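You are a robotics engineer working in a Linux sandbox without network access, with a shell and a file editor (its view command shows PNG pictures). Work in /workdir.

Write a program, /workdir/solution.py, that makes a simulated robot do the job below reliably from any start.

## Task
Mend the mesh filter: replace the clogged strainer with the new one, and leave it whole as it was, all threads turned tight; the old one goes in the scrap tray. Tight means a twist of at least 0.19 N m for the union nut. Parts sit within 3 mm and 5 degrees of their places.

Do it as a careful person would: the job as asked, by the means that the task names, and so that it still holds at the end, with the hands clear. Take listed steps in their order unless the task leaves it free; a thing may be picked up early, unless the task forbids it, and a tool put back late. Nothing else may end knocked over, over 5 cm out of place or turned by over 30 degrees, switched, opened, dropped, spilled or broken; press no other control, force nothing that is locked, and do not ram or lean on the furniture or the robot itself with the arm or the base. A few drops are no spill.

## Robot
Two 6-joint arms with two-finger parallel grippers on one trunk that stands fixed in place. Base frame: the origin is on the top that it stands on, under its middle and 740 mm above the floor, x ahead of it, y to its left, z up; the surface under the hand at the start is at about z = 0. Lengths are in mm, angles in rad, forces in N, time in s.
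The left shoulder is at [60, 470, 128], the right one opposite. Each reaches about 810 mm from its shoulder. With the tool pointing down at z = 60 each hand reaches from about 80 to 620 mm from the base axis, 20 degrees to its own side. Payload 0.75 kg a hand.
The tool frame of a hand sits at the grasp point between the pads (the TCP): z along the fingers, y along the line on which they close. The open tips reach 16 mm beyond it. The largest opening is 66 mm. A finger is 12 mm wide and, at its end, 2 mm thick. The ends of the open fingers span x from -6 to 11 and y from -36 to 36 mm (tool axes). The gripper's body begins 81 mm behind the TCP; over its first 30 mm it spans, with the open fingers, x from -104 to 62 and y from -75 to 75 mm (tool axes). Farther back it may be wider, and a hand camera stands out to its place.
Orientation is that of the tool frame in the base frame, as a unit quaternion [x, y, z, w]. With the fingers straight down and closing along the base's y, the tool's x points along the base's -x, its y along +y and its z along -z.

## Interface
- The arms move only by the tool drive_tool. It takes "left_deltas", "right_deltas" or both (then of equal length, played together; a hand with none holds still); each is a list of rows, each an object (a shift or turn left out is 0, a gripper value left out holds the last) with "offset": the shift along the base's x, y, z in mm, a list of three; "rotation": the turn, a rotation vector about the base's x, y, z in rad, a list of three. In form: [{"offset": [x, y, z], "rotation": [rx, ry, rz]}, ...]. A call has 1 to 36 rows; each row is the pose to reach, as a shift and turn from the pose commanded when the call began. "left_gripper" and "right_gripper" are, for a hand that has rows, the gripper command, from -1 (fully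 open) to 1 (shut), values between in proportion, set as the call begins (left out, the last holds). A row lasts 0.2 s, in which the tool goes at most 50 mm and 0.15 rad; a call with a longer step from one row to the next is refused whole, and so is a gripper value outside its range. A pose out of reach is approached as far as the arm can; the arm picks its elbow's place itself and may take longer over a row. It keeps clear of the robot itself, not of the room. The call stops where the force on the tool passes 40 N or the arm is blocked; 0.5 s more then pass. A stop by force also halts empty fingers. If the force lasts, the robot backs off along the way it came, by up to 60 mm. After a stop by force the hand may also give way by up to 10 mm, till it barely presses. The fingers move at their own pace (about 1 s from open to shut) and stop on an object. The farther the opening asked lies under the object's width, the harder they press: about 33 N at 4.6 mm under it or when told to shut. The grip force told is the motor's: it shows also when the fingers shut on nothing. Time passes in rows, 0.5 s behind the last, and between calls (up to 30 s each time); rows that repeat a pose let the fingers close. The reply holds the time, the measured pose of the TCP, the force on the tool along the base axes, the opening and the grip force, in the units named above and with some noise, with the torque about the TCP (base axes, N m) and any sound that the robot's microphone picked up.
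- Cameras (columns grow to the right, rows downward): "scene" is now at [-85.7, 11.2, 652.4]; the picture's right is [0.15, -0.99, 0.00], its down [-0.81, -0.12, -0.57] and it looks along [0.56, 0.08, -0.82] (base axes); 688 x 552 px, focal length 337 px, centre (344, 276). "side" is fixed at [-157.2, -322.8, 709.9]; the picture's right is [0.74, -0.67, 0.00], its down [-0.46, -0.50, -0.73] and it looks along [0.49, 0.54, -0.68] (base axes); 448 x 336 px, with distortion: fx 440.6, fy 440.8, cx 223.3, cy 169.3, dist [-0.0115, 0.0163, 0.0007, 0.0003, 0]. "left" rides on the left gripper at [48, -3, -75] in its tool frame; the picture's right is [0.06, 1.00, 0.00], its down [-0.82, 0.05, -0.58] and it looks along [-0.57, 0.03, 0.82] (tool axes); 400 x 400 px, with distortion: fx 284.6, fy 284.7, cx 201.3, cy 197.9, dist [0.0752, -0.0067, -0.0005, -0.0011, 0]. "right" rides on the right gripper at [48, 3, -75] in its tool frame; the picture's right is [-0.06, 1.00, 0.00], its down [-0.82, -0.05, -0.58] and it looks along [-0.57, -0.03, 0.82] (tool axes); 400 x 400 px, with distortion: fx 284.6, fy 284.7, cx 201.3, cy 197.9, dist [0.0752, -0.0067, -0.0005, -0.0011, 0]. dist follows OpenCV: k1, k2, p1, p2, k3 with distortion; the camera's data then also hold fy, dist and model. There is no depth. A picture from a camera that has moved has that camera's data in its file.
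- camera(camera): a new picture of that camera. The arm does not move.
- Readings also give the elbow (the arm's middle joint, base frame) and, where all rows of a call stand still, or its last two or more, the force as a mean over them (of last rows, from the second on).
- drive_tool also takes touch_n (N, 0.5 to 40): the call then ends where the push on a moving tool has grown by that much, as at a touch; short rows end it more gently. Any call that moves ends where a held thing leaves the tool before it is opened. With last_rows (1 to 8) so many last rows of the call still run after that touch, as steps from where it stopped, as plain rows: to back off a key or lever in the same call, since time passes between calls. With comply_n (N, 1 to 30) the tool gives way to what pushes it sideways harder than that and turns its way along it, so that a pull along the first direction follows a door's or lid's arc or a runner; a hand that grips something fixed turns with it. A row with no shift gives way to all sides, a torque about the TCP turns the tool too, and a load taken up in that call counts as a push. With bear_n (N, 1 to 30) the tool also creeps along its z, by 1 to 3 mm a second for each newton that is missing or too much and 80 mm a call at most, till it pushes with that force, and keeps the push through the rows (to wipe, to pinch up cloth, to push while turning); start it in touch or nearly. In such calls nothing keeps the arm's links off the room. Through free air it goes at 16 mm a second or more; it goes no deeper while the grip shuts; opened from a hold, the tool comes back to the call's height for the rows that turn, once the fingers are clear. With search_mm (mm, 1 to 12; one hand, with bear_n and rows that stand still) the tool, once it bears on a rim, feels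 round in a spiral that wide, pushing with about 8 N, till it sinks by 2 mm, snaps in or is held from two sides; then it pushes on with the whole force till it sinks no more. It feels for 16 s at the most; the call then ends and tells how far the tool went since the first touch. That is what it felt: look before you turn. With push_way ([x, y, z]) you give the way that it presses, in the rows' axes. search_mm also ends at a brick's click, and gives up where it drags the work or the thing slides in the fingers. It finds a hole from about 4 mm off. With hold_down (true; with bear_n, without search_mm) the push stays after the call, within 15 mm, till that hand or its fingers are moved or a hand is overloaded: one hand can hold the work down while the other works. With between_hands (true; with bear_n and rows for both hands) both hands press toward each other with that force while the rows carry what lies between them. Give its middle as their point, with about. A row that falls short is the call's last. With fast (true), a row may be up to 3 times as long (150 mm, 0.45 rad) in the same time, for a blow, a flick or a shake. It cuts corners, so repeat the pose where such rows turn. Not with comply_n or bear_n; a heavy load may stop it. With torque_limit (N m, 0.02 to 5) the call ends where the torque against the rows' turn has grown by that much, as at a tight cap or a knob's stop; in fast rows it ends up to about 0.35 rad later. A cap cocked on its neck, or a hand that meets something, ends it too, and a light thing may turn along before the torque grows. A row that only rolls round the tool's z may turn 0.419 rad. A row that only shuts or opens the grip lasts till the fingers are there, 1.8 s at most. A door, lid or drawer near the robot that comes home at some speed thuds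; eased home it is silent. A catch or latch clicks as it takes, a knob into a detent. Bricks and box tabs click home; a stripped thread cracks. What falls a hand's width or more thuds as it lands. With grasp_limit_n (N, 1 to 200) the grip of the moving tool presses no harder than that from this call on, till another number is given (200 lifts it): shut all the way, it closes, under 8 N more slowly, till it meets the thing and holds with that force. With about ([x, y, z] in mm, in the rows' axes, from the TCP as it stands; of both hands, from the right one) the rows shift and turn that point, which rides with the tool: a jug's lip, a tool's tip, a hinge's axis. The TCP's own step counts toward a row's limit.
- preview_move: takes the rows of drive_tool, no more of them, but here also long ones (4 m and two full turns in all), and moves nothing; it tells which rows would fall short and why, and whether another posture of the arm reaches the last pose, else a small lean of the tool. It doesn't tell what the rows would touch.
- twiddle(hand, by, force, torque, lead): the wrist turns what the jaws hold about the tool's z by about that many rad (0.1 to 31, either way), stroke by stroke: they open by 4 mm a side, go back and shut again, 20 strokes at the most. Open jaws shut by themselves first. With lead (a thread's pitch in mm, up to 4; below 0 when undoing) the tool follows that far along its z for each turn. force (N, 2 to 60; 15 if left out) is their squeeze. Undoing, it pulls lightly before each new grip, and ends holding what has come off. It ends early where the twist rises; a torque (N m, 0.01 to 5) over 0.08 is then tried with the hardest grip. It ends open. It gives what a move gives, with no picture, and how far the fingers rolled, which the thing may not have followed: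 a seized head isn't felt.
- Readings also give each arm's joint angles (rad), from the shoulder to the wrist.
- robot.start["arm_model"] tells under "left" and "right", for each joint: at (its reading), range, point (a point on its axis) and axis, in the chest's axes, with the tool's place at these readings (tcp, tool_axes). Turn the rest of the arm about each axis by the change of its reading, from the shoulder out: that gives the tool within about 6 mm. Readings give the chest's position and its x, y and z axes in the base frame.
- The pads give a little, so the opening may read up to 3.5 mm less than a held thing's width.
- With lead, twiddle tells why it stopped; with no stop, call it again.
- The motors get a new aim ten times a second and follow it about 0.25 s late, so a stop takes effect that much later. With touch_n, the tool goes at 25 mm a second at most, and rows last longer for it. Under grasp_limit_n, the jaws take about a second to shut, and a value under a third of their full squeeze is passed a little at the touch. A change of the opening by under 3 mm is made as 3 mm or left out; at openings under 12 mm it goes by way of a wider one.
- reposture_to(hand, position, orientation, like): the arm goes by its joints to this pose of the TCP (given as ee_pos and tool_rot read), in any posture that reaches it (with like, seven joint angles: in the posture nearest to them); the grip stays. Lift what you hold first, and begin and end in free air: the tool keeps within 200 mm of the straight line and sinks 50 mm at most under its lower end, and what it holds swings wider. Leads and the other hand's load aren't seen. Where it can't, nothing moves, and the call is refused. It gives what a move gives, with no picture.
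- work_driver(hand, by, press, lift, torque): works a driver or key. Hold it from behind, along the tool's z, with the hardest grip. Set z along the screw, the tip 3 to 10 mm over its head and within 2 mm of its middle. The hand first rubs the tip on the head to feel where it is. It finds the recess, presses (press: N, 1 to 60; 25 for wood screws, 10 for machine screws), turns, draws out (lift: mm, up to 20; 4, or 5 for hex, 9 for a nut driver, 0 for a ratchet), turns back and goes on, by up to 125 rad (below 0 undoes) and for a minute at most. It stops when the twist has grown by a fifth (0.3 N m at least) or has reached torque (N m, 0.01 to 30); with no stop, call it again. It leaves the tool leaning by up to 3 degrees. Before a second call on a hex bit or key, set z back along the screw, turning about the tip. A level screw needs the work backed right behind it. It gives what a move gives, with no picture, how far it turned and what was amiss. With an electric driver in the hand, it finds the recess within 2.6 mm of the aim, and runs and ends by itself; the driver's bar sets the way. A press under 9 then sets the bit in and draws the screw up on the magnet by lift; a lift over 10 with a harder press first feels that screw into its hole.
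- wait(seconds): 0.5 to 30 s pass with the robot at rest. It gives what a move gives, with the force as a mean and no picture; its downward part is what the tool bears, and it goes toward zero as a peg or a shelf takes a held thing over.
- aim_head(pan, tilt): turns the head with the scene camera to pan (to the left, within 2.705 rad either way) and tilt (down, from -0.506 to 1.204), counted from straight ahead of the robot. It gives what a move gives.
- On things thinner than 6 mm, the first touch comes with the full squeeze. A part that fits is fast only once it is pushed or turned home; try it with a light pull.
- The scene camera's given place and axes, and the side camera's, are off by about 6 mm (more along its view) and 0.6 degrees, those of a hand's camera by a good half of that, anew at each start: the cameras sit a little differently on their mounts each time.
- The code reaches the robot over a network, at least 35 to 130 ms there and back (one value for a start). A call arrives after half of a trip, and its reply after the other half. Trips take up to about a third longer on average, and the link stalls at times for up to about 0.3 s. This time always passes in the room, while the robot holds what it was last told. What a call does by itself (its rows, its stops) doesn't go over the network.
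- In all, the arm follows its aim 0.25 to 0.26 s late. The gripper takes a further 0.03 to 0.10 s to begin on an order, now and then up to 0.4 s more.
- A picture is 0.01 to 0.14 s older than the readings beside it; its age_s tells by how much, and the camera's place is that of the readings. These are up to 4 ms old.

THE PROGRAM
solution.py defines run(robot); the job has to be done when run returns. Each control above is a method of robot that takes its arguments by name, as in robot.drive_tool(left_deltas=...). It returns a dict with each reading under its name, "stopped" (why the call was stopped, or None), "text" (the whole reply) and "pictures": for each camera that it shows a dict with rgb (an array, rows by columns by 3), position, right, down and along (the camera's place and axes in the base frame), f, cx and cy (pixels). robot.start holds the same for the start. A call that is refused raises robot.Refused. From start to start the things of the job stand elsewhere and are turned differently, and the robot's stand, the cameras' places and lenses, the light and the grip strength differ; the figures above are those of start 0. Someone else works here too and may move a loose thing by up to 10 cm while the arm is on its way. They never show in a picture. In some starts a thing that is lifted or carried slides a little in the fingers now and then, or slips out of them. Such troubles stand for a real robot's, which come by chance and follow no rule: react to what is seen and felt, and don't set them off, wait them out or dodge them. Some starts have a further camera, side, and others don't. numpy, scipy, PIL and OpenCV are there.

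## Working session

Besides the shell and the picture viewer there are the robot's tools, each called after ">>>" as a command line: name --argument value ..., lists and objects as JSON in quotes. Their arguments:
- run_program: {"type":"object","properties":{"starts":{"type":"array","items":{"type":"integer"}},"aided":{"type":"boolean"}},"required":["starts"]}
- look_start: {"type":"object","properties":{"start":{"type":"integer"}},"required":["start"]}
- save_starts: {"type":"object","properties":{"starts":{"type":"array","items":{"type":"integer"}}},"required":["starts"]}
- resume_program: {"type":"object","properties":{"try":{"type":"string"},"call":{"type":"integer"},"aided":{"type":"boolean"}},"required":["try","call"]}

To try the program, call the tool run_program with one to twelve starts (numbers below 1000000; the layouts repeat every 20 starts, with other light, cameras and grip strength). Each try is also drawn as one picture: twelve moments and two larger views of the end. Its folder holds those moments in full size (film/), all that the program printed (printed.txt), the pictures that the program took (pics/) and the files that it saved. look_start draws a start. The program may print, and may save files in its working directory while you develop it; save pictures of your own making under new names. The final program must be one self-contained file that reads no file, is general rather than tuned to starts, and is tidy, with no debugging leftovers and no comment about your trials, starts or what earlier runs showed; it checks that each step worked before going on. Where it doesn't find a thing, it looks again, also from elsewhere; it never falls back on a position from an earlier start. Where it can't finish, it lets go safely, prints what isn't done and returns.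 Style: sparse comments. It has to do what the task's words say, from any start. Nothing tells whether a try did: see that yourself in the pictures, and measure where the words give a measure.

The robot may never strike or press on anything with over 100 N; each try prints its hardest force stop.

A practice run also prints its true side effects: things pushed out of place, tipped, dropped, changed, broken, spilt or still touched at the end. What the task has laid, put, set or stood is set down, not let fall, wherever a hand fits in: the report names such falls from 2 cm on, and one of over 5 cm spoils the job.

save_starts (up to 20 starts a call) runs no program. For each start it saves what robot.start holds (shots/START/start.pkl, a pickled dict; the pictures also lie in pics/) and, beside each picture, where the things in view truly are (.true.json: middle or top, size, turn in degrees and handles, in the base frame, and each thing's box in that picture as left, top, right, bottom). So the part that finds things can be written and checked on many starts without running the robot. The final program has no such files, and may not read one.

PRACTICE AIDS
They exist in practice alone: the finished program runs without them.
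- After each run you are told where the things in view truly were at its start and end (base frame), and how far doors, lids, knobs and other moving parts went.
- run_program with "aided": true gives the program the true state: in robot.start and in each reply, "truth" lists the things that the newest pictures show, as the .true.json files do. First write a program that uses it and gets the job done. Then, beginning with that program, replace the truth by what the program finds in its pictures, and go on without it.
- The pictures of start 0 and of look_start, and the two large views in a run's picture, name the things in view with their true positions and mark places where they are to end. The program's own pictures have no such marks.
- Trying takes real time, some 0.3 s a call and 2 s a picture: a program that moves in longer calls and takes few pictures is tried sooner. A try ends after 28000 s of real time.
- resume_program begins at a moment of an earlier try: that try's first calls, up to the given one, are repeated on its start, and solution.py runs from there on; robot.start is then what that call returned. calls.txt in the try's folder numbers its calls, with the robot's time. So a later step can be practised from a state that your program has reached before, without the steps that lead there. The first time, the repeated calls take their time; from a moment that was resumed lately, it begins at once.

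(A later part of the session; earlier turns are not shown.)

>>> run_program --starts '[10,0]' --aided true

```text
start 10: the program ran to its end; ended at 585 s after 294 calls; force stops 0; side effects: none; picture: runs/020_start10/film.png
truly, at the start (base frame, mm): new strainer middle [405.0, -282.0, 31.0], turned 105.0 degrees; swirl plug middle [330.0, -50.0, 117.0], turned -90.0 degrees; filter bowl middle [330.0, -50.0, 103.0], turned -90.0 degrees; light guard sleeve middle [330.0, -50.0, 99.0], turned -90.0 degrees; union nut middle [330.0, -50.0, 57.0], turned -90.0 degrees; sieve scrap top [367.0, 175.0, 4.0], turned -93.0 degrees; scrap tray middle [367.0, 175.0, 15.0], turned -93.0 degrees; filter leaflet middle [584.0, -58.0, 133.0], turned -100.0 degrees
truly, at the end (base frame, mm): new strainer middle [330.0, -50.0, 81.0], turned 133.0 degrees; swirl plug middle [329.0, -51.0, 117.0], turned -90.0 degrees; filter bowl middle [330.0, -51.0, 103.0], turned -97.0 degrees; light guard sleeve middle [330.0, -50.0, 99.0], turned -143.0 degrees; union nut middle [330.0, -50.0, 57.0], turned -167.0 degrees; clogged strainer middle [379.0, 180.0, 17.0], turned -133.0 degrees; sieve scrap top [367.0, 175.0, 4.0], turned -93.0 degrees; scrap tray middle [367.0, 175.0, 15.0], turned -93.0 degrees
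.  6.] Tz 0.0 w 65.9
245 nut r [331.27 -47.39  78.  ] tilt [ 0.01 -1.99] F [2.  3.3 6.5] Tz -0.01 w 56.6
246 turned r [333.34 -49.23  77.6 ] tilt [0.03 1.98] F [ 0.  -0.7 -2.6] Tz 0.13 w 56.6
249 press 4 r [331.62 -51.48  79.85] tilt [-0.01 -2.  ] F [-3.1 -7.3  0.7] Tz -0.01 w 65.9
250 press 7 r [333.05 -50.5   77.34] tilt [-0. -2.] F [ 1.8  2.2 11.5] Tz 0.02 w 65.9
251 nut r [332.77 -47.72  77.61] tilt [ 0.01 -2.  ] F [3.  5.1 7.3] Tz 0.02 w 56.6
252 turned r [333.06 -48.43  78.05] tilt [0.04 1.99] F [-1.9 -2.4 -5. ] Tz 0.08 w 56.6
255 press 4 r [331.62 -51.48  80.23] tilt [-0. -2.] F [-6.  -9.3 -0.5] Tz 0.02 w 65.9
256 press 7 r [333.26 -50.89  77.25] tilt [-0. -2.] F [ 2.8  3.6 10.8] Tz 0.02 w 65.9
257 nut r [331.89 -47.58  77.89] tilt [ 0.01 -2.  ] F [1.9 3.7 7.4] Tz -0.06 w 56.6
   # 258 drive_tool stopped in row 19 (right hand): the torque grew by the amount asked; the commanded pose is now the measured one
258 turned r [333.43 -47.01  77.8 ] tilt [0.03 0.01] F [-2.7 -4.5 -3.1] Tz -0.07 w 56.3
261 press 4 r [333.45 -48.21  77.32] tilt [ 0.   -0.02] F [ 0.9  0.1 10.3] Tz -0.05 w 65.9
262 nut r [332.84 -47.7   77.34] tilt [ 0.   -0.02] F [ 0.6  1.  12.1] Tz 0.0 w 56.3
   twist 0.1 0.03 56.3
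   twist 0.09 0.07 56.3
   twist 0.13 0.12 56.3
   twist 0.13 0.17 56.3
   twist 0.11 0.22 56.3
   twist 0.13 0.27 56.3
   twist 0.11 0.32 56.3
   twist 0.16 0.37 56.3
   twist 0.18 0.41 56.3
   twist 0.22 0.46 56.3
   twist 0.21 0.51 56.3
   twist 0.2 0.56 56.3
   twist 0.17 0.61 56.3
   twist 0.13 0.67 56.3
279 press 4 r [336.95 -47.28  77.2 ] tilt [ 0.05 -2.01] F [ 7.3  8.  13.3] Tz -0.03 w 65.9
280 nut r [337.05 -48.57  77.48] tilt [ 0.05 -2.01] F [ 2.1  1.3 11.2] Tz -0.07 w 56.3
   # 281 drive_tool stopped in row 7 (right hand): the torque grew by the amount asked; the commanded pose is now the measured one
281 turned r [335.88 -50.47  77.47] tilt [ 0.02 -1.41] F [-3.1 -3.5 -3.2] Tz -0.15 w 56.3
284 press 4 r [332.81 -45.81  77.59] tilt [ 0.03 -0.02] F [ 4.5  6.7 10.3] Tz -0.02 w 65.9
285 nut r [334.1  -46.71  77.48] tilt [ 0.03 -0.02] F [0.6 3.1 8.2] Tz -0.04 w 57.0
   twist 0.4 -0.02 57.0
   twist 0.45 0.02 57.0
turned 18.55
   plate 64 0.94 [-0.01  0.03 -0.31]
   outline [332.49 -48.06  48.34] 57 0.69
      true filter bowl [330.0, -51.0, 103.0] yaw -97.0 tilt 0 [50.0, 156.0]
      true light guard sleeve [330.0, -50.0, 99.0] yaw -143.0 tilt 0 [66.0, 132.0]
      true union nut [330.0, -50.0, 57.0] yaw -167.0 tilt 0 [48.0, 66.0]
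===== end call 294 real 1073

start 0: the program ran to its end; ended at 302 s after 142 calls; force stops 0; side effects: sieve old is still touched; sieve swirl is still touched; picture: runs/020_start0/film.png
truly, at the start (base frame, mm): new strainer middle [319.0, -149.0, 31.0], turned -41.0 degrees; swirl plug middle [330.0, 0.0, 117.0], turned -90.0 degrees; filter bowl middle [330.0, 0.0, 103.0], turned -90.0 degrees; light guard sleeve middle [330.0, 0.0, 99.0], turned -90.0 degrees; union nut middle [330.0, 0.0, 57.0], turned -90.0 degrees; sieve scrap top [289.0, 256.0, 4.0], turned -100.0 degrees; scrap tray middle [289.0, 256.0, 15.0], turned -100.0 degrees; filter leaflet middle [535.0, 89.0, 133.0], turned -89.0 degrees
truly, at the end (base frame, mm): new strainer middle [319.0, -149.0, 31.0], turned -41.0 degrees; swirl plug middle [338.0, -407.0, 260.0], turned -137.0 degrees; filter bowl middle [230.0, -101.0, 53.0], turned -62.0 degrees; light guard sleeve middle [230.0, -101.0, 51.0], turned 175.0 degrees; union nut middle [230.0, -100.0, 9.0], turned -164.0 degrees; clogged strainer middle [363.0, 308.0, 258.0], turned -20.0 degrees; sieve scrap top [289.0, 256.0, 4.0], turned -100.0 degrees; scrap tray middle [289.0, 256.0, 15.0], turned -100.0 degrees; filter leaflet middle [535.0, 89.0, 133.0], turned -89.0 degrees
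-0.  ] F [ 0.7  3.5 -8.5] Tz 0.0 w 12.6
132  l [196.95 -20.77 212.13] tilt [ 0.01 -0.  ] F [ 0.2 -2.9  8.3] Tz 0.05 w 24.4
134 pull 10 r [198.55 -18.73 255.08] tilt [0.03 0.  ] F [ 0.9  3.1 -3.6] Tz -0.04 w 12.6
134  l [196.58 -17.79 185.4 ] tilt [-0.07  0.  ] F [ 0.7 -0.7  2.9] Tz -0.1 w 24.4
136 held r [197.43 -23.7  266.56] tilt [0. 0.] F [ -2.7 -10.1  -8. ] Tz 0.01 w 12.6
      true swirl plug [200.0, -29.0, 279.0] yaw -77.0 tilt 1 [266.0, 292.0]
      true clogged strainer [200.0, -24.0, 189.0] yaw -78.0 tilt 4 [157.0, 221.0]
Stopped: it found no way there; nothing moved. Not done: take out the clogged strainer; lay the clogged strainer in the tray; fit the new strainer and the plug; put the bowl back; tighten the union nut
0))
    ~~~~~~~~~~~~^^^^^^^^^^^^^^^^^^^^^^^^^^^^^^^^^^^^^^^
  File "solution.py", line 478, in swing
    self.rig.call('reposture_to', hand=self.name, position=position.tolist(),
    ~~~~~~~~~~~~~^^^^^^^^^^^^^^^^^^^^^^^^^^^^^^^^^^^^^^^^^^^^^^^^^^^^^^^^^^^^
                  orientation=Rotation.from_matrix(R).as_quat().tolist(), like=like.tolist())
                  ^^^^^^^^^^^^^^^^^^^^^^^^^^^^^^^^^^^^^^^^^^^^^^^^^^^^^^^^^^^^^^^^^^^^^^^^^^^
  File "solution.py", line 554, in call
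    self.state = getattr(self.robot, name)(**arguments)
                 ~~~~~~~~~~~~~~~~~~~~~~~~~^^^^^^^^^^^^^
  File "solution.py", line 1040, in g
    o = f(**kw); s.n += 1
           ~~~~~~~~~~~~^^
Refused: it found no way there; nothing moved

137 end r [197.44 -23.49 266.86] tilt [0. 0.] F [-2.9 -9.4 -7.1] Tz 0.03 w 12.6
137 end l [160.52  82.09 208.7 ] tilt [ 1.58 -0.  ] F [ 2.6 -5.3 -2.4] Tz -0.08 w 24.4
      true new strainer [319.0, -149.0, 31.0] yaw -41.0 tilt 0 [0.0, 62.0]
      true swirl plug [200.0, -28.0, 279.0] yaw -77.0 tilt 1 [266.0, 292.0]
      true filter bowl [230.0, -101.0, 53.0] yaw -62.0 tilt 0 [0.0, 106.0]
      true light guard sleeve [230.0, -101.0, 51.0] yaw 175.0 tilt 0 [18.0, 84.0]
      true union nut [230.0, -100.0, 9.0] yaw -164.0 tilt 0 [0.0, 18.0]
      true clogged strainer [164.0, 76.0, 213.0] yaw -78.0 tilt 1 [181.0, 244.0]
      true sieve scrap None yaw -100.0 tilt None None
      true scrap tray [289.0, 256.0, 15.0] yaw -100.0 tilt 0 [0.0, 30.0]
      true filter leaflet [535.0, 89.0, 133.0] yaw -89.0 tilt 0 [0.0, 265.0]
===== end call 141 real 492
```

```bash
cd /workdir; grep -v twist runs/020_start10/printed.txt | head -170 | cut -c1-130; grep ===== runs/020_start*/printed.txt
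```

```text
===== find the parts call 0 time 0.0 real 0
search filter (array([332.44, -48.1 ,   0.  ]), array([[ 1., -0.,  0.],
       [ 0.,  1.,  0.],
       [ 0.,  0.,  1.]]))
search tray [376.95 181.25   0.  ]
   strainer [ 410.44 -280.1     0.  ] 1.0
search new strainer [ 410.44 -280.1     0.  ]
   fingers 57 0.79
   plate 109 0.96 [ 5.05  2.7  -3.57]
   fingers 46 0.64
   plate 82 0.87 [-1.59 -1.14  0.75]
   fingers 61 0.85
   plate 129 0.95 [ 0.17 -0.09  0.72]
   plate 82 0.96 [-0.   -0.18  0.06]
   plate 97 0.93 [ 0.08 -0.1  -0.24]
   fingers 72 0.97
   plate 94 0.95 [0.08 7.16 2.17]
   fingers 71 0.96
   plate 74 0.87 [-0.32  0.37  0.9 ]
   fingers 72 0.97
   plate 80 0.94 [ 0.26 -0.69 -1.17]
   plate 109 0.96 [-0.35  0.48  0.3 ]
   plate 88 0.93 [ 0.26 -0.09 -0.26]
===== undo the union nut call 26 time 57.0 real 44
   plate 56 0.95 [ 0.29 -0.04  0.05]
36 press 4 r [332.4  -48.45  83.21] tilt [-0.  2.] F [-0.1  0.3  2.3] Tz -0.03 w 65.9
37 press 7 r [331.4  -49.42  77.97] tilt [-0.01  2.  ] F [1.  2.7 4.5] Tz 0.02 w 65.9
38 press 10 r [331.52 -48.23  77.32] tilt [0.   2.01] F [ 0.5  0.7 15.1] Tz 0.01 w 65.9
39 nut r [332.54 -47.46  77.26] tilt [0.01 2.01] F [ 1.2  1.5 13. ] Tz 0.0 w 56.3
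40 turned r [333.9  -47.93  78.84] tilt [-0.01 -1.99] F [ 1.7  2.6 -3.4] Tz -0.09 w 56.0
43 press 4 r [331.21 -48.04  77.53] tilt [0. 2.] F [0.2 0.9 5.7] Tz 0.0 w 65.9
44 nut r [333.04 -48.03  77.53] tilt [0.01 2.  ] F [0.5 0.3 6.7] Tz 0.0 w 56.6
45 turned r [333.6  -47.65  78.33] tilt [-0.02 -1.99] F [ 0.8  3.  -1. ] Tz -0.06 w 56.3
48 press 4 r [332.75 -48.63  78.44] tilt [0.   2.01] F [0.6 0.9 5.3] Tz 0.01 w 65.9
49 press 7 r [331.51 -47.75  77.05] tilt [0.   2.01] F [0.2 0.  8.1] Tz -0.04 w 65.9
50 nut r [332.54 -47.25  77.26] tilt [0.01 2.  ] F [-1.3  0.3  8.4] Tz -0.02 w 56.6
51 turned r [334.8  -48.05  78.26] tilt [-0.01 -1.99] F [-2.1 -1.9 -5.6] Tz -0.09 w 56.6
54 press 4 r [331.12 -48.32  77.33] tilt [0.   2.01] F [-0.3 -0.2  4.5] Tz -0.02 w 65.9
55 nut r [332.64 -47.36  77.36] tilt [0.01 2.  ] F [1.7 4.2 8.5] Tz 0.0 w 57.0
56 turned r [334.71 -47.94  78.64] tilt [-0.01 -1.99] F [ 0.9  1.9 -4.4] Tz -0.09 w 56.6
59 press 4 r [332.42 -48.15  78.14] tilt [0.01 2.01] F [1.7 2.3 5.3] Tz 0.05 w 65.9
60 press 7 r [331.85 -47.64  77.05] tilt [0.01 2.01] F [ 2.8  6.6 12.1] Tz -0.02 w 65.9
61 nut r [332.65 -47.44  77.14] tilt [0.01 2.  ] F [0.8 0.9 8.4] Tz 0.01 w 57.3
62 turned r [333.3  -49.41  81.56] tilt [-0.01 -1.99] F [-4.5 -6.4 -1. ] Tz -0.01 w 57.3
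65 press 4 r [333.22 -49.05  79.12] tilt [0.   2.01] F [1.2 1.7 4.2] Tz 0.02 w 65.9
66 press 7 r [331.91 -48.04  77.22] tilt [0.   2.01] F [ 2.2  4.  10.8] Tz -0.03 w 65.9
67 nut r [332.44 -47.54  77.23] tilt [0.01 2.01] F [1.5 2.5 9.4] Tz -0.02 w 57.0
68 turned r [333.69 -49.94  81.34] tilt [-0.02 -1.99] F [ -5.6 -10.4   0.4] Tz -0.04 w 57.0
69 lift True r [332.84 -49.74  88.2 ] tilt [-0.03 -2.  ] F [-0.2  0.2 -6.6] Tz 0.05 w 57.0
===== set the bowl aside call 73 time 193.7 real 340
   strainer [ 410.44 -280.1     0.  ] 1.0
search new strainer [ 410.44 -280.1     0.  ]
search free spot [ 242.44 -168.1     0.  ]
   plate 48 0.98 [-0.07  0.31  0.09]
      rehearse [ 0.44 -1.33 -0.09]
      rehearse [-0.09 -0.63 -2.49]
      rehearse [-1.02  0.16  1.31]
      rehearse [0.13 0.37 0.81]
90 pinch r [332.23 -48.87 142.73] tilt [ 0.01 -0.  ] F [0.4 1.9 2.1] Tz 0.03 w 12.5
93 held r [332.42 -48.73 144.81] tilt [-0.01  0.  ] F [ -8.2 -13.   -9. ] Tz 0.04 w 12.5
      true filter bowl [330.0, -49.0, 198.0] yaw -75.0 tilt 2 [144.0, 252.0]
97 press 4 r [ 240.18 -168.85    1.22] tilt [-0.   -0.01] F [ 0.7 -0.1  6.4] Tz 0.07 w 12.5
98 press 4 r [ 240.43 -168.11    1.03] tilt [ 0. -0.] F [0.5 2.2 8.8] Tz 0.01 w 12.5
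99 held r [ 240.43 -168.11    1.03] tilt [ 0. -0.] F [0.5 2.2 8.8] Tz 0.01 w 12.5
      true filter bowl [239.0, -169.0, 54.0] yaw -73.0 tilt 2 [-1.0, 108.0]
===== take out the clogged strainer call 101 time 233.0 real 415
search free spot [202.44 -48.1    0.  ]
   plate 42 0.95 [-0.13  0.18  0.05]
      rehearse [-0.36 -1.02 -2.96]
      rehearse [ 0.36 -0.28  0.05]
115 pinch r [332.09 -47.81 117.04] tilt [ 0.01 -0.  ] F [-0.7  0.3  5.8] Tz -0.01 w 12.5
119 held r [202.8  -45.78 174.11] tilt [0.01 0.  ] F [ 5.3 10.9  3.9] Tz -0.01 w 12.5
      true swirl plug [199.0, -48.0, 240.0] yaw -76.0 tilt 1 [227.0, 253.0]
      true clogged strainer [200.0, -47.0, 204.0] yaw -76.0 tilt 2 [173.0, 236.0]
129 pull 0 r [202.03 -48.7  244.54] tilt [-0.  0.] F [-2.5 -8.9 -5.9] Tz 0.01 w 12.5
129  l [202.05 -48.48 207.05] tilt [0.01 0.  ] F [-0.7  2.9  1.4] Tz 0.04 w 24.6
131 held r [202.04 -49.22 264.8 ] tilt [-0.  0.] F [ -3.  -10.1  -6.4] Tz -0.01 w 12.5
      true swirl plug [198.0, -51.0, 277.0] yaw -76.0 tilt 0 [265.0, 290.0]
      true clogged strainer [199.0, -51.0, 209.0] yaw -76.0 tilt 1 [177.0, 240.0]
===== lay the clogged strainer in the tray call 133 time 287.6 real 470
search tray [376.88 181.12   0.  ]
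floor 0.81
140 press 4 l [377.21 180.86  18.23] tilt [-0.  0.] F [-1.1  0.7  6.2] Tz -0.03 w 24.3
===== fit the new strainer and the plug call 144 time 304.8 real 489
   strainer [ 410.44 -280.1     0.  ] 1.0
search new strainer [ 410.44 -280.1     0.  ]
   strainer [ 406.34 -279.9     0.  ] 0.83
   outline [ 406.96 -280.05   -0.  ] 75 0.86
151 held r [ 405.33 -280.45   85.04] tilt [-0.01 -0.  ] F [-1.2 -0.6 -2.8] Tz 0.0 w 12.5
      true new strainer [405.0, -282.0, 31.0] yaw 105.0 tilt 0 [0.0, 62.0]
      true swirl plug [403.0, -283.0, 98.0] yaw -119.0 tilt 0 [85.0, 111.0]
      rehearse [-0.8  -0.56 -1.4 ]
      rehearse [0.28 0.14 0.58]
156 feel [0. 0. 0.] r [ 406.6  -280.18   59.61] tilt [0.01 0.  ] F [1.5 0.8 7.4] Tz -0.03 w 12.5
157 press 7 r [ 405.54 -280.67   57.71] tilt [0. 0.] F [2.4 0.6 7.7] Tz 0.04 w 12.5
158 press 12 r [ 404.71 -281.25   54.77] tilt [-0.  0.] F [ 4.8  1.9 13.9] Tz -0.05 w 12.5
159 press 18 r [ 404.48 -281.11   53.98] tilt [-0.01  0.  ] F [ 5.4  3.4 23.5] Tz 0.02 w 12.5
160 press 23 r [ 404.69 -281.     53.81] tilt [-0.  0.] F [ 5.1  1.7 29.9] Tz 0.01 w 12.5
161 press 0 r [ 405.92 -280.2    53.79] tilt [0. 0.] F [-1.  -1.6  5.3] Tz 0.01 w 12.5
167 held r [331.71 -49.95  80.28] tilt [-0.01  0.  ] F [ 0.6  1.  -2.3] Tz 0.05 w 12.5
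      true new strainer [329.0, -51.0, 111.0] yaw 133.0 tilt 1 [80.0, 142.0]
      true swirl plug [329.0, -52.0, 147.0] yaw -90.0 tilt 1 [134.0, 160.0]
      rehearse [-1.26 -1.52 -3.17]
      rehearse [ 1.09 -0.67 -0.37]
      rehearse [-0.05 -0.48  0.31]
174 feel [0. 0. 0.] r [331.92 -48.92  52.23] tilt [ 0. -0.] F [0.8 2.1 3.6] Tz 0.0 w 12.5
175 press 4 r [331.77 -49.46  50.1 ] tilt [-0. -0.] F [1.  0.9 6.7] Tz -0.02 w 12.5
176 press 10 r [331.67 -49.03  50.06] tilt [0. 0.] F [ 5.5  6.7 16.2] Tz 0.0 w 12.5
177 press 16 r [331.59 -49.04  50.06] tilt [0. 0.] F [ 3.7  6.1 21.6] Tz 0.07 w 12.5
178 press 0 r [331.82 -48.94  50.06] tilt [0.01 0.  ] F [-3.3 -6.   0.2] Tz -0.01 w 12.5
      true new strainer [330.0, -50.0, 81.0] yaw 134.0 tilt 0 [50.0, 112.0]
      true swirl plug [329.0, -51.0, 117.0] yaw -90.0 tilt 0 [104.0, 129.0]
===== put the bowl back call 181 time 355.2 real 550
   bowl [ 239.44 -164.1     0.  ] 1.0 0.81
search bowl [ 239.44 -164.1     0.  ]
   bowl [ 242.65 -164.27    0.  ] 1.0 0.97
   outline [ 241.61 -165.5     0.  ] 51 0.67
      rehearse [-1.13 -0.45  0.25]
      rehearse [ 0.4   0.15 -0.05]
194 pinch r [ 241.15 -165.34   94.07] tilt [0. 0.] F [0.8 2.  6.8] Tz 0.0 w 12.5
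198 held r [330.79 -47.63 138.04] tilt [-0.01  0.01] F [ -7.8 -11.9  -8.6] Tz 0.04 w 12.5
      true filter bowl [328.0, -49.0, 192.0] yaw -75.0 tilt 0 [139.0, 245.0]
      rehearse [-2.34 -1.76  3.62]
      rehearse [ 0.09 -0.66 -0.1 ]
      rehearse [-1.15 -1.27  2.95]
      rehearse [-0.2   0.63  3.27]
      rehearse [ 0.04 -0.52 -1.45]
      rehearse [-1.11  0.54 -0.04]
212 feel [0. 0. 0.] r [331.76 -48.37  55.56] tilt [-0.  0.] F [3.4 4.7 2.8] Tz 0.01 w 12.5
213 press 4 r [331.16 -49.59  51.43] tilt [-0.01  0.  ] F [1.9 3.  4.1] Tz 0.04 w 12.5
214 press 8 r [331.9  -48.15  49.47] tilt [0. 0.] F [ 5.9  7.1 15.7] Tz -0.04 w 12.5
215 press 0 r [332.97 -46.75  49.37] tilt [0.01 0.  ] F [ 3.3  7.5 10.4] Tz -0.05 w 12.5
      true filter bowl [330.0, -50.0, 103.0] yaw -74.0 tilt 0 [50.0, 156.0]
      true light guard sleeve [330.0, -50.0, 105.0] yaw -179.0 tilt 0 [72.0, 138.0]
      true union nut [330.0, -50.0, 63.0] yaw -161.0 tilt 0 [54.0, 72.0]
===== tighten the union nut call 218 time 405.6 real 658
   plate 36 0.8 [-0.45 -0.14 -0.37]
231 press 4 r [331.56 -50.07  79.46] tilt [ 0. -2.] F [0.2 0.5 3.3] Tz 0.04 w 65.9
232 press 7 r [332.85 -51.    77.47] tilt [ 0. -2.] F [ 0.3 -0.7  8.3] Tz 0.04 w 65.9
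233 nut r [332.3  -48.27  77.62] tilt [ 0.01 -2.  ] F [1.1 3.8 8.9] Tz -0.03 w 56.6
234 turned r [333.16 -48.71  77.83] tilt [0.04 1.99] F [-1.5 -3.4 -3.5] Tz 0.06 w 56.6
237 press 4 r [332.65 -51.57  81.96] tilt [-0.   -2.01] F [-0.9 -1.8  0.9] Tz -0.02 w 65.9
238 press 7 r [332.44 -51.48  77.62] tilt [-0.01 -2.01] F [1.4 1.2 7. ] Tz -0.04 w 65.9
239 nut r [331.99 -47.38  77.7 ] tilt [ 0.01 -2.  ] F [3.6 5.4 6. ] Tz 0.01 w 56.6
240 turned r [333.44 -49.04  77.83] tilt [0.04 1.99] F [-3.1 -5.9 -3.5] Tz 0.07 w 56.6
243 press 4 r [332.44 -51.38  81.25] tilt [-0. -2.] F [-5.4 -8.2  0.1] Tz -0.02 w 65.9
244 press 7 r [332.66 -50.89  77.34] tilt [-0. -2.] F [-2. -4.  6.] Tz 0.0 w 65.9
245 nut r [331.27 -47.39  78.  ] tilt [ 0.01 -1.99] F [2.  3.3 6.5] Tz -0.01 w 56.6
246 turned r [333.34 -49.23  77.6 ] tilt [0.03 1.98] F [ 0.  -0.7 -2.6] Tz 0.13 w 56.6
249 press 4 r [331.62 -51.48  79.85] tilt [-0.01 -2.  ] F [-3.1 -7.3  0.7] Tz -0.01 w 65.9
250 press 7 r [333.05 -50.5   77.34] tilt [-0. -2.] F [ 1.8  2.2 11.5] Tz 0.02 w 65.9
251 nut r [332.77 -47.72  77.61] tilt [ 0.01 -2.  ] F [3.  5.1 7.3] Tz 0.02 w 56.6
252 turned r [333.06 -48.43  78.05] tilt [0.04 1.99] F [-1.9 -2.4 -5. ] Tz 0.08 w 56.6
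255 press 4 r [331.62 -51.48  80.23] tilt [-0. -2.] F [-6.  -9.3 -0.5] Tz 0.02 w 65.9
256 press 7 r [333.26 -50.89  77.25] tilt [-0. -2.] F [ 2.8  3.6 10.8] Tz 0.02 w 65.9
257 nut r [331.89 -47.58  77.89] tilt [ 0.01 -2.  ] F [1.9 3.7 7.4] Tz -0.06 w 56.6
   # 258 drive_tool stopped in row 19 (right hand): the torque grew by the amount asked; the commanded pose is now the measured on
258 turned r [333.43 -47.01  77.8 ] tilt [0.03 0.01] F [-2.7 -4.5 -3.1] Tz -0.07 w 56.3
261 press 4 r [333.45 -48.21  77.32] tilt [ 0.   -0.02] F [ 0.9  0.1 10.3] Tz -0.05 w 65.9
262 nut r [332.84 -47.7   77.34] tilt [ 0.   -0.02] F [ 0.6  1.  12.1] Tz 0.0 w 56.3
279 press 4 r [336.95 -47.28  77.2 ] tilt [ 0.05 -2.01] F [ 7.3  8.  13.3] Tz -0.03 w 65.9
280 nut r [337.05 -48.57  77.48] tilt [ 0.05 -2.01] F [ 2.1  1.3 11.2] Tz -0.07 w 56.3
   # 281 drive_tool stopped in row 7 (right hand): the torque grew by the amount asked; the commanded pose is now the measured one
281 turned r [335.88 -50.47  77.47] tilt [ 0.02 -1.41] F [-3.1 -3.5 -3.2] Tz -0.15 w 56.3
284 press 4 r [332.81 -45.81  77.59] tilt [ 0.03 -0.02] F [ 4.5  6.7 10.3] Tz -0.02 w 65.9
285 nut r [334.1  -46.71  77.48] tilt [ 0.03 -0.02] F [0.6 3.1 8.2] Tz -0.04 w 57.0
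turned 18.55
   plate 64 0.94 [-0.01  0.03 -0.31]
   outline [332.49 -48.06  48.34] 57 0.69
      true filter bowl [330.0, -51.0, 103.0] yaw -97.0 tilt 0 [50.0, 156.0]
runs/020_start0/printed.txt:===== find the parts call 0 time 0.0 real 0
runs/020_start0/printed.txt:===== undo the union nut call 26 time 56.1 real 50
runs/020_start0/printed.txt:===== set the bowl aside call 76 time 200.7 real 362
runs/020_start0/printed.txt:===== take out the clogged strainer call 99 time 234.9 real 420
runs/020_start0/printed.txt:===== end call 141 real 492
runs/020_start10/printed.txt:===== find the parts call 0 time 0.0 real 0
runs/020_start10/printed.txt:===== undo the union nut call 26 time 57.0 real 44
runs/020_start10/printed.txt:===== set the bowl aside call 73 time 193.7 real 340
runs/020_start10/printed.txt:===== take out the clogged strainer call 101 time 233.0 real 415
runs/020_start10/printed.txt:===== lay the clogged strainer in the tray call 133 time 287.6 real 470
runs/020_start10/printed.txt:===== fit the new strainer and the plug call 144 time 304.8 real 489
runs/020_start10/printed.txt:===== put the bowl back call 181 time 355.2 real 550
runs/020_start10/printed.txt:===== tighten the union nut call 218 time 405.6 real 658
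runs/020_start10/printed.txt:===== end call 294 real 1073
```

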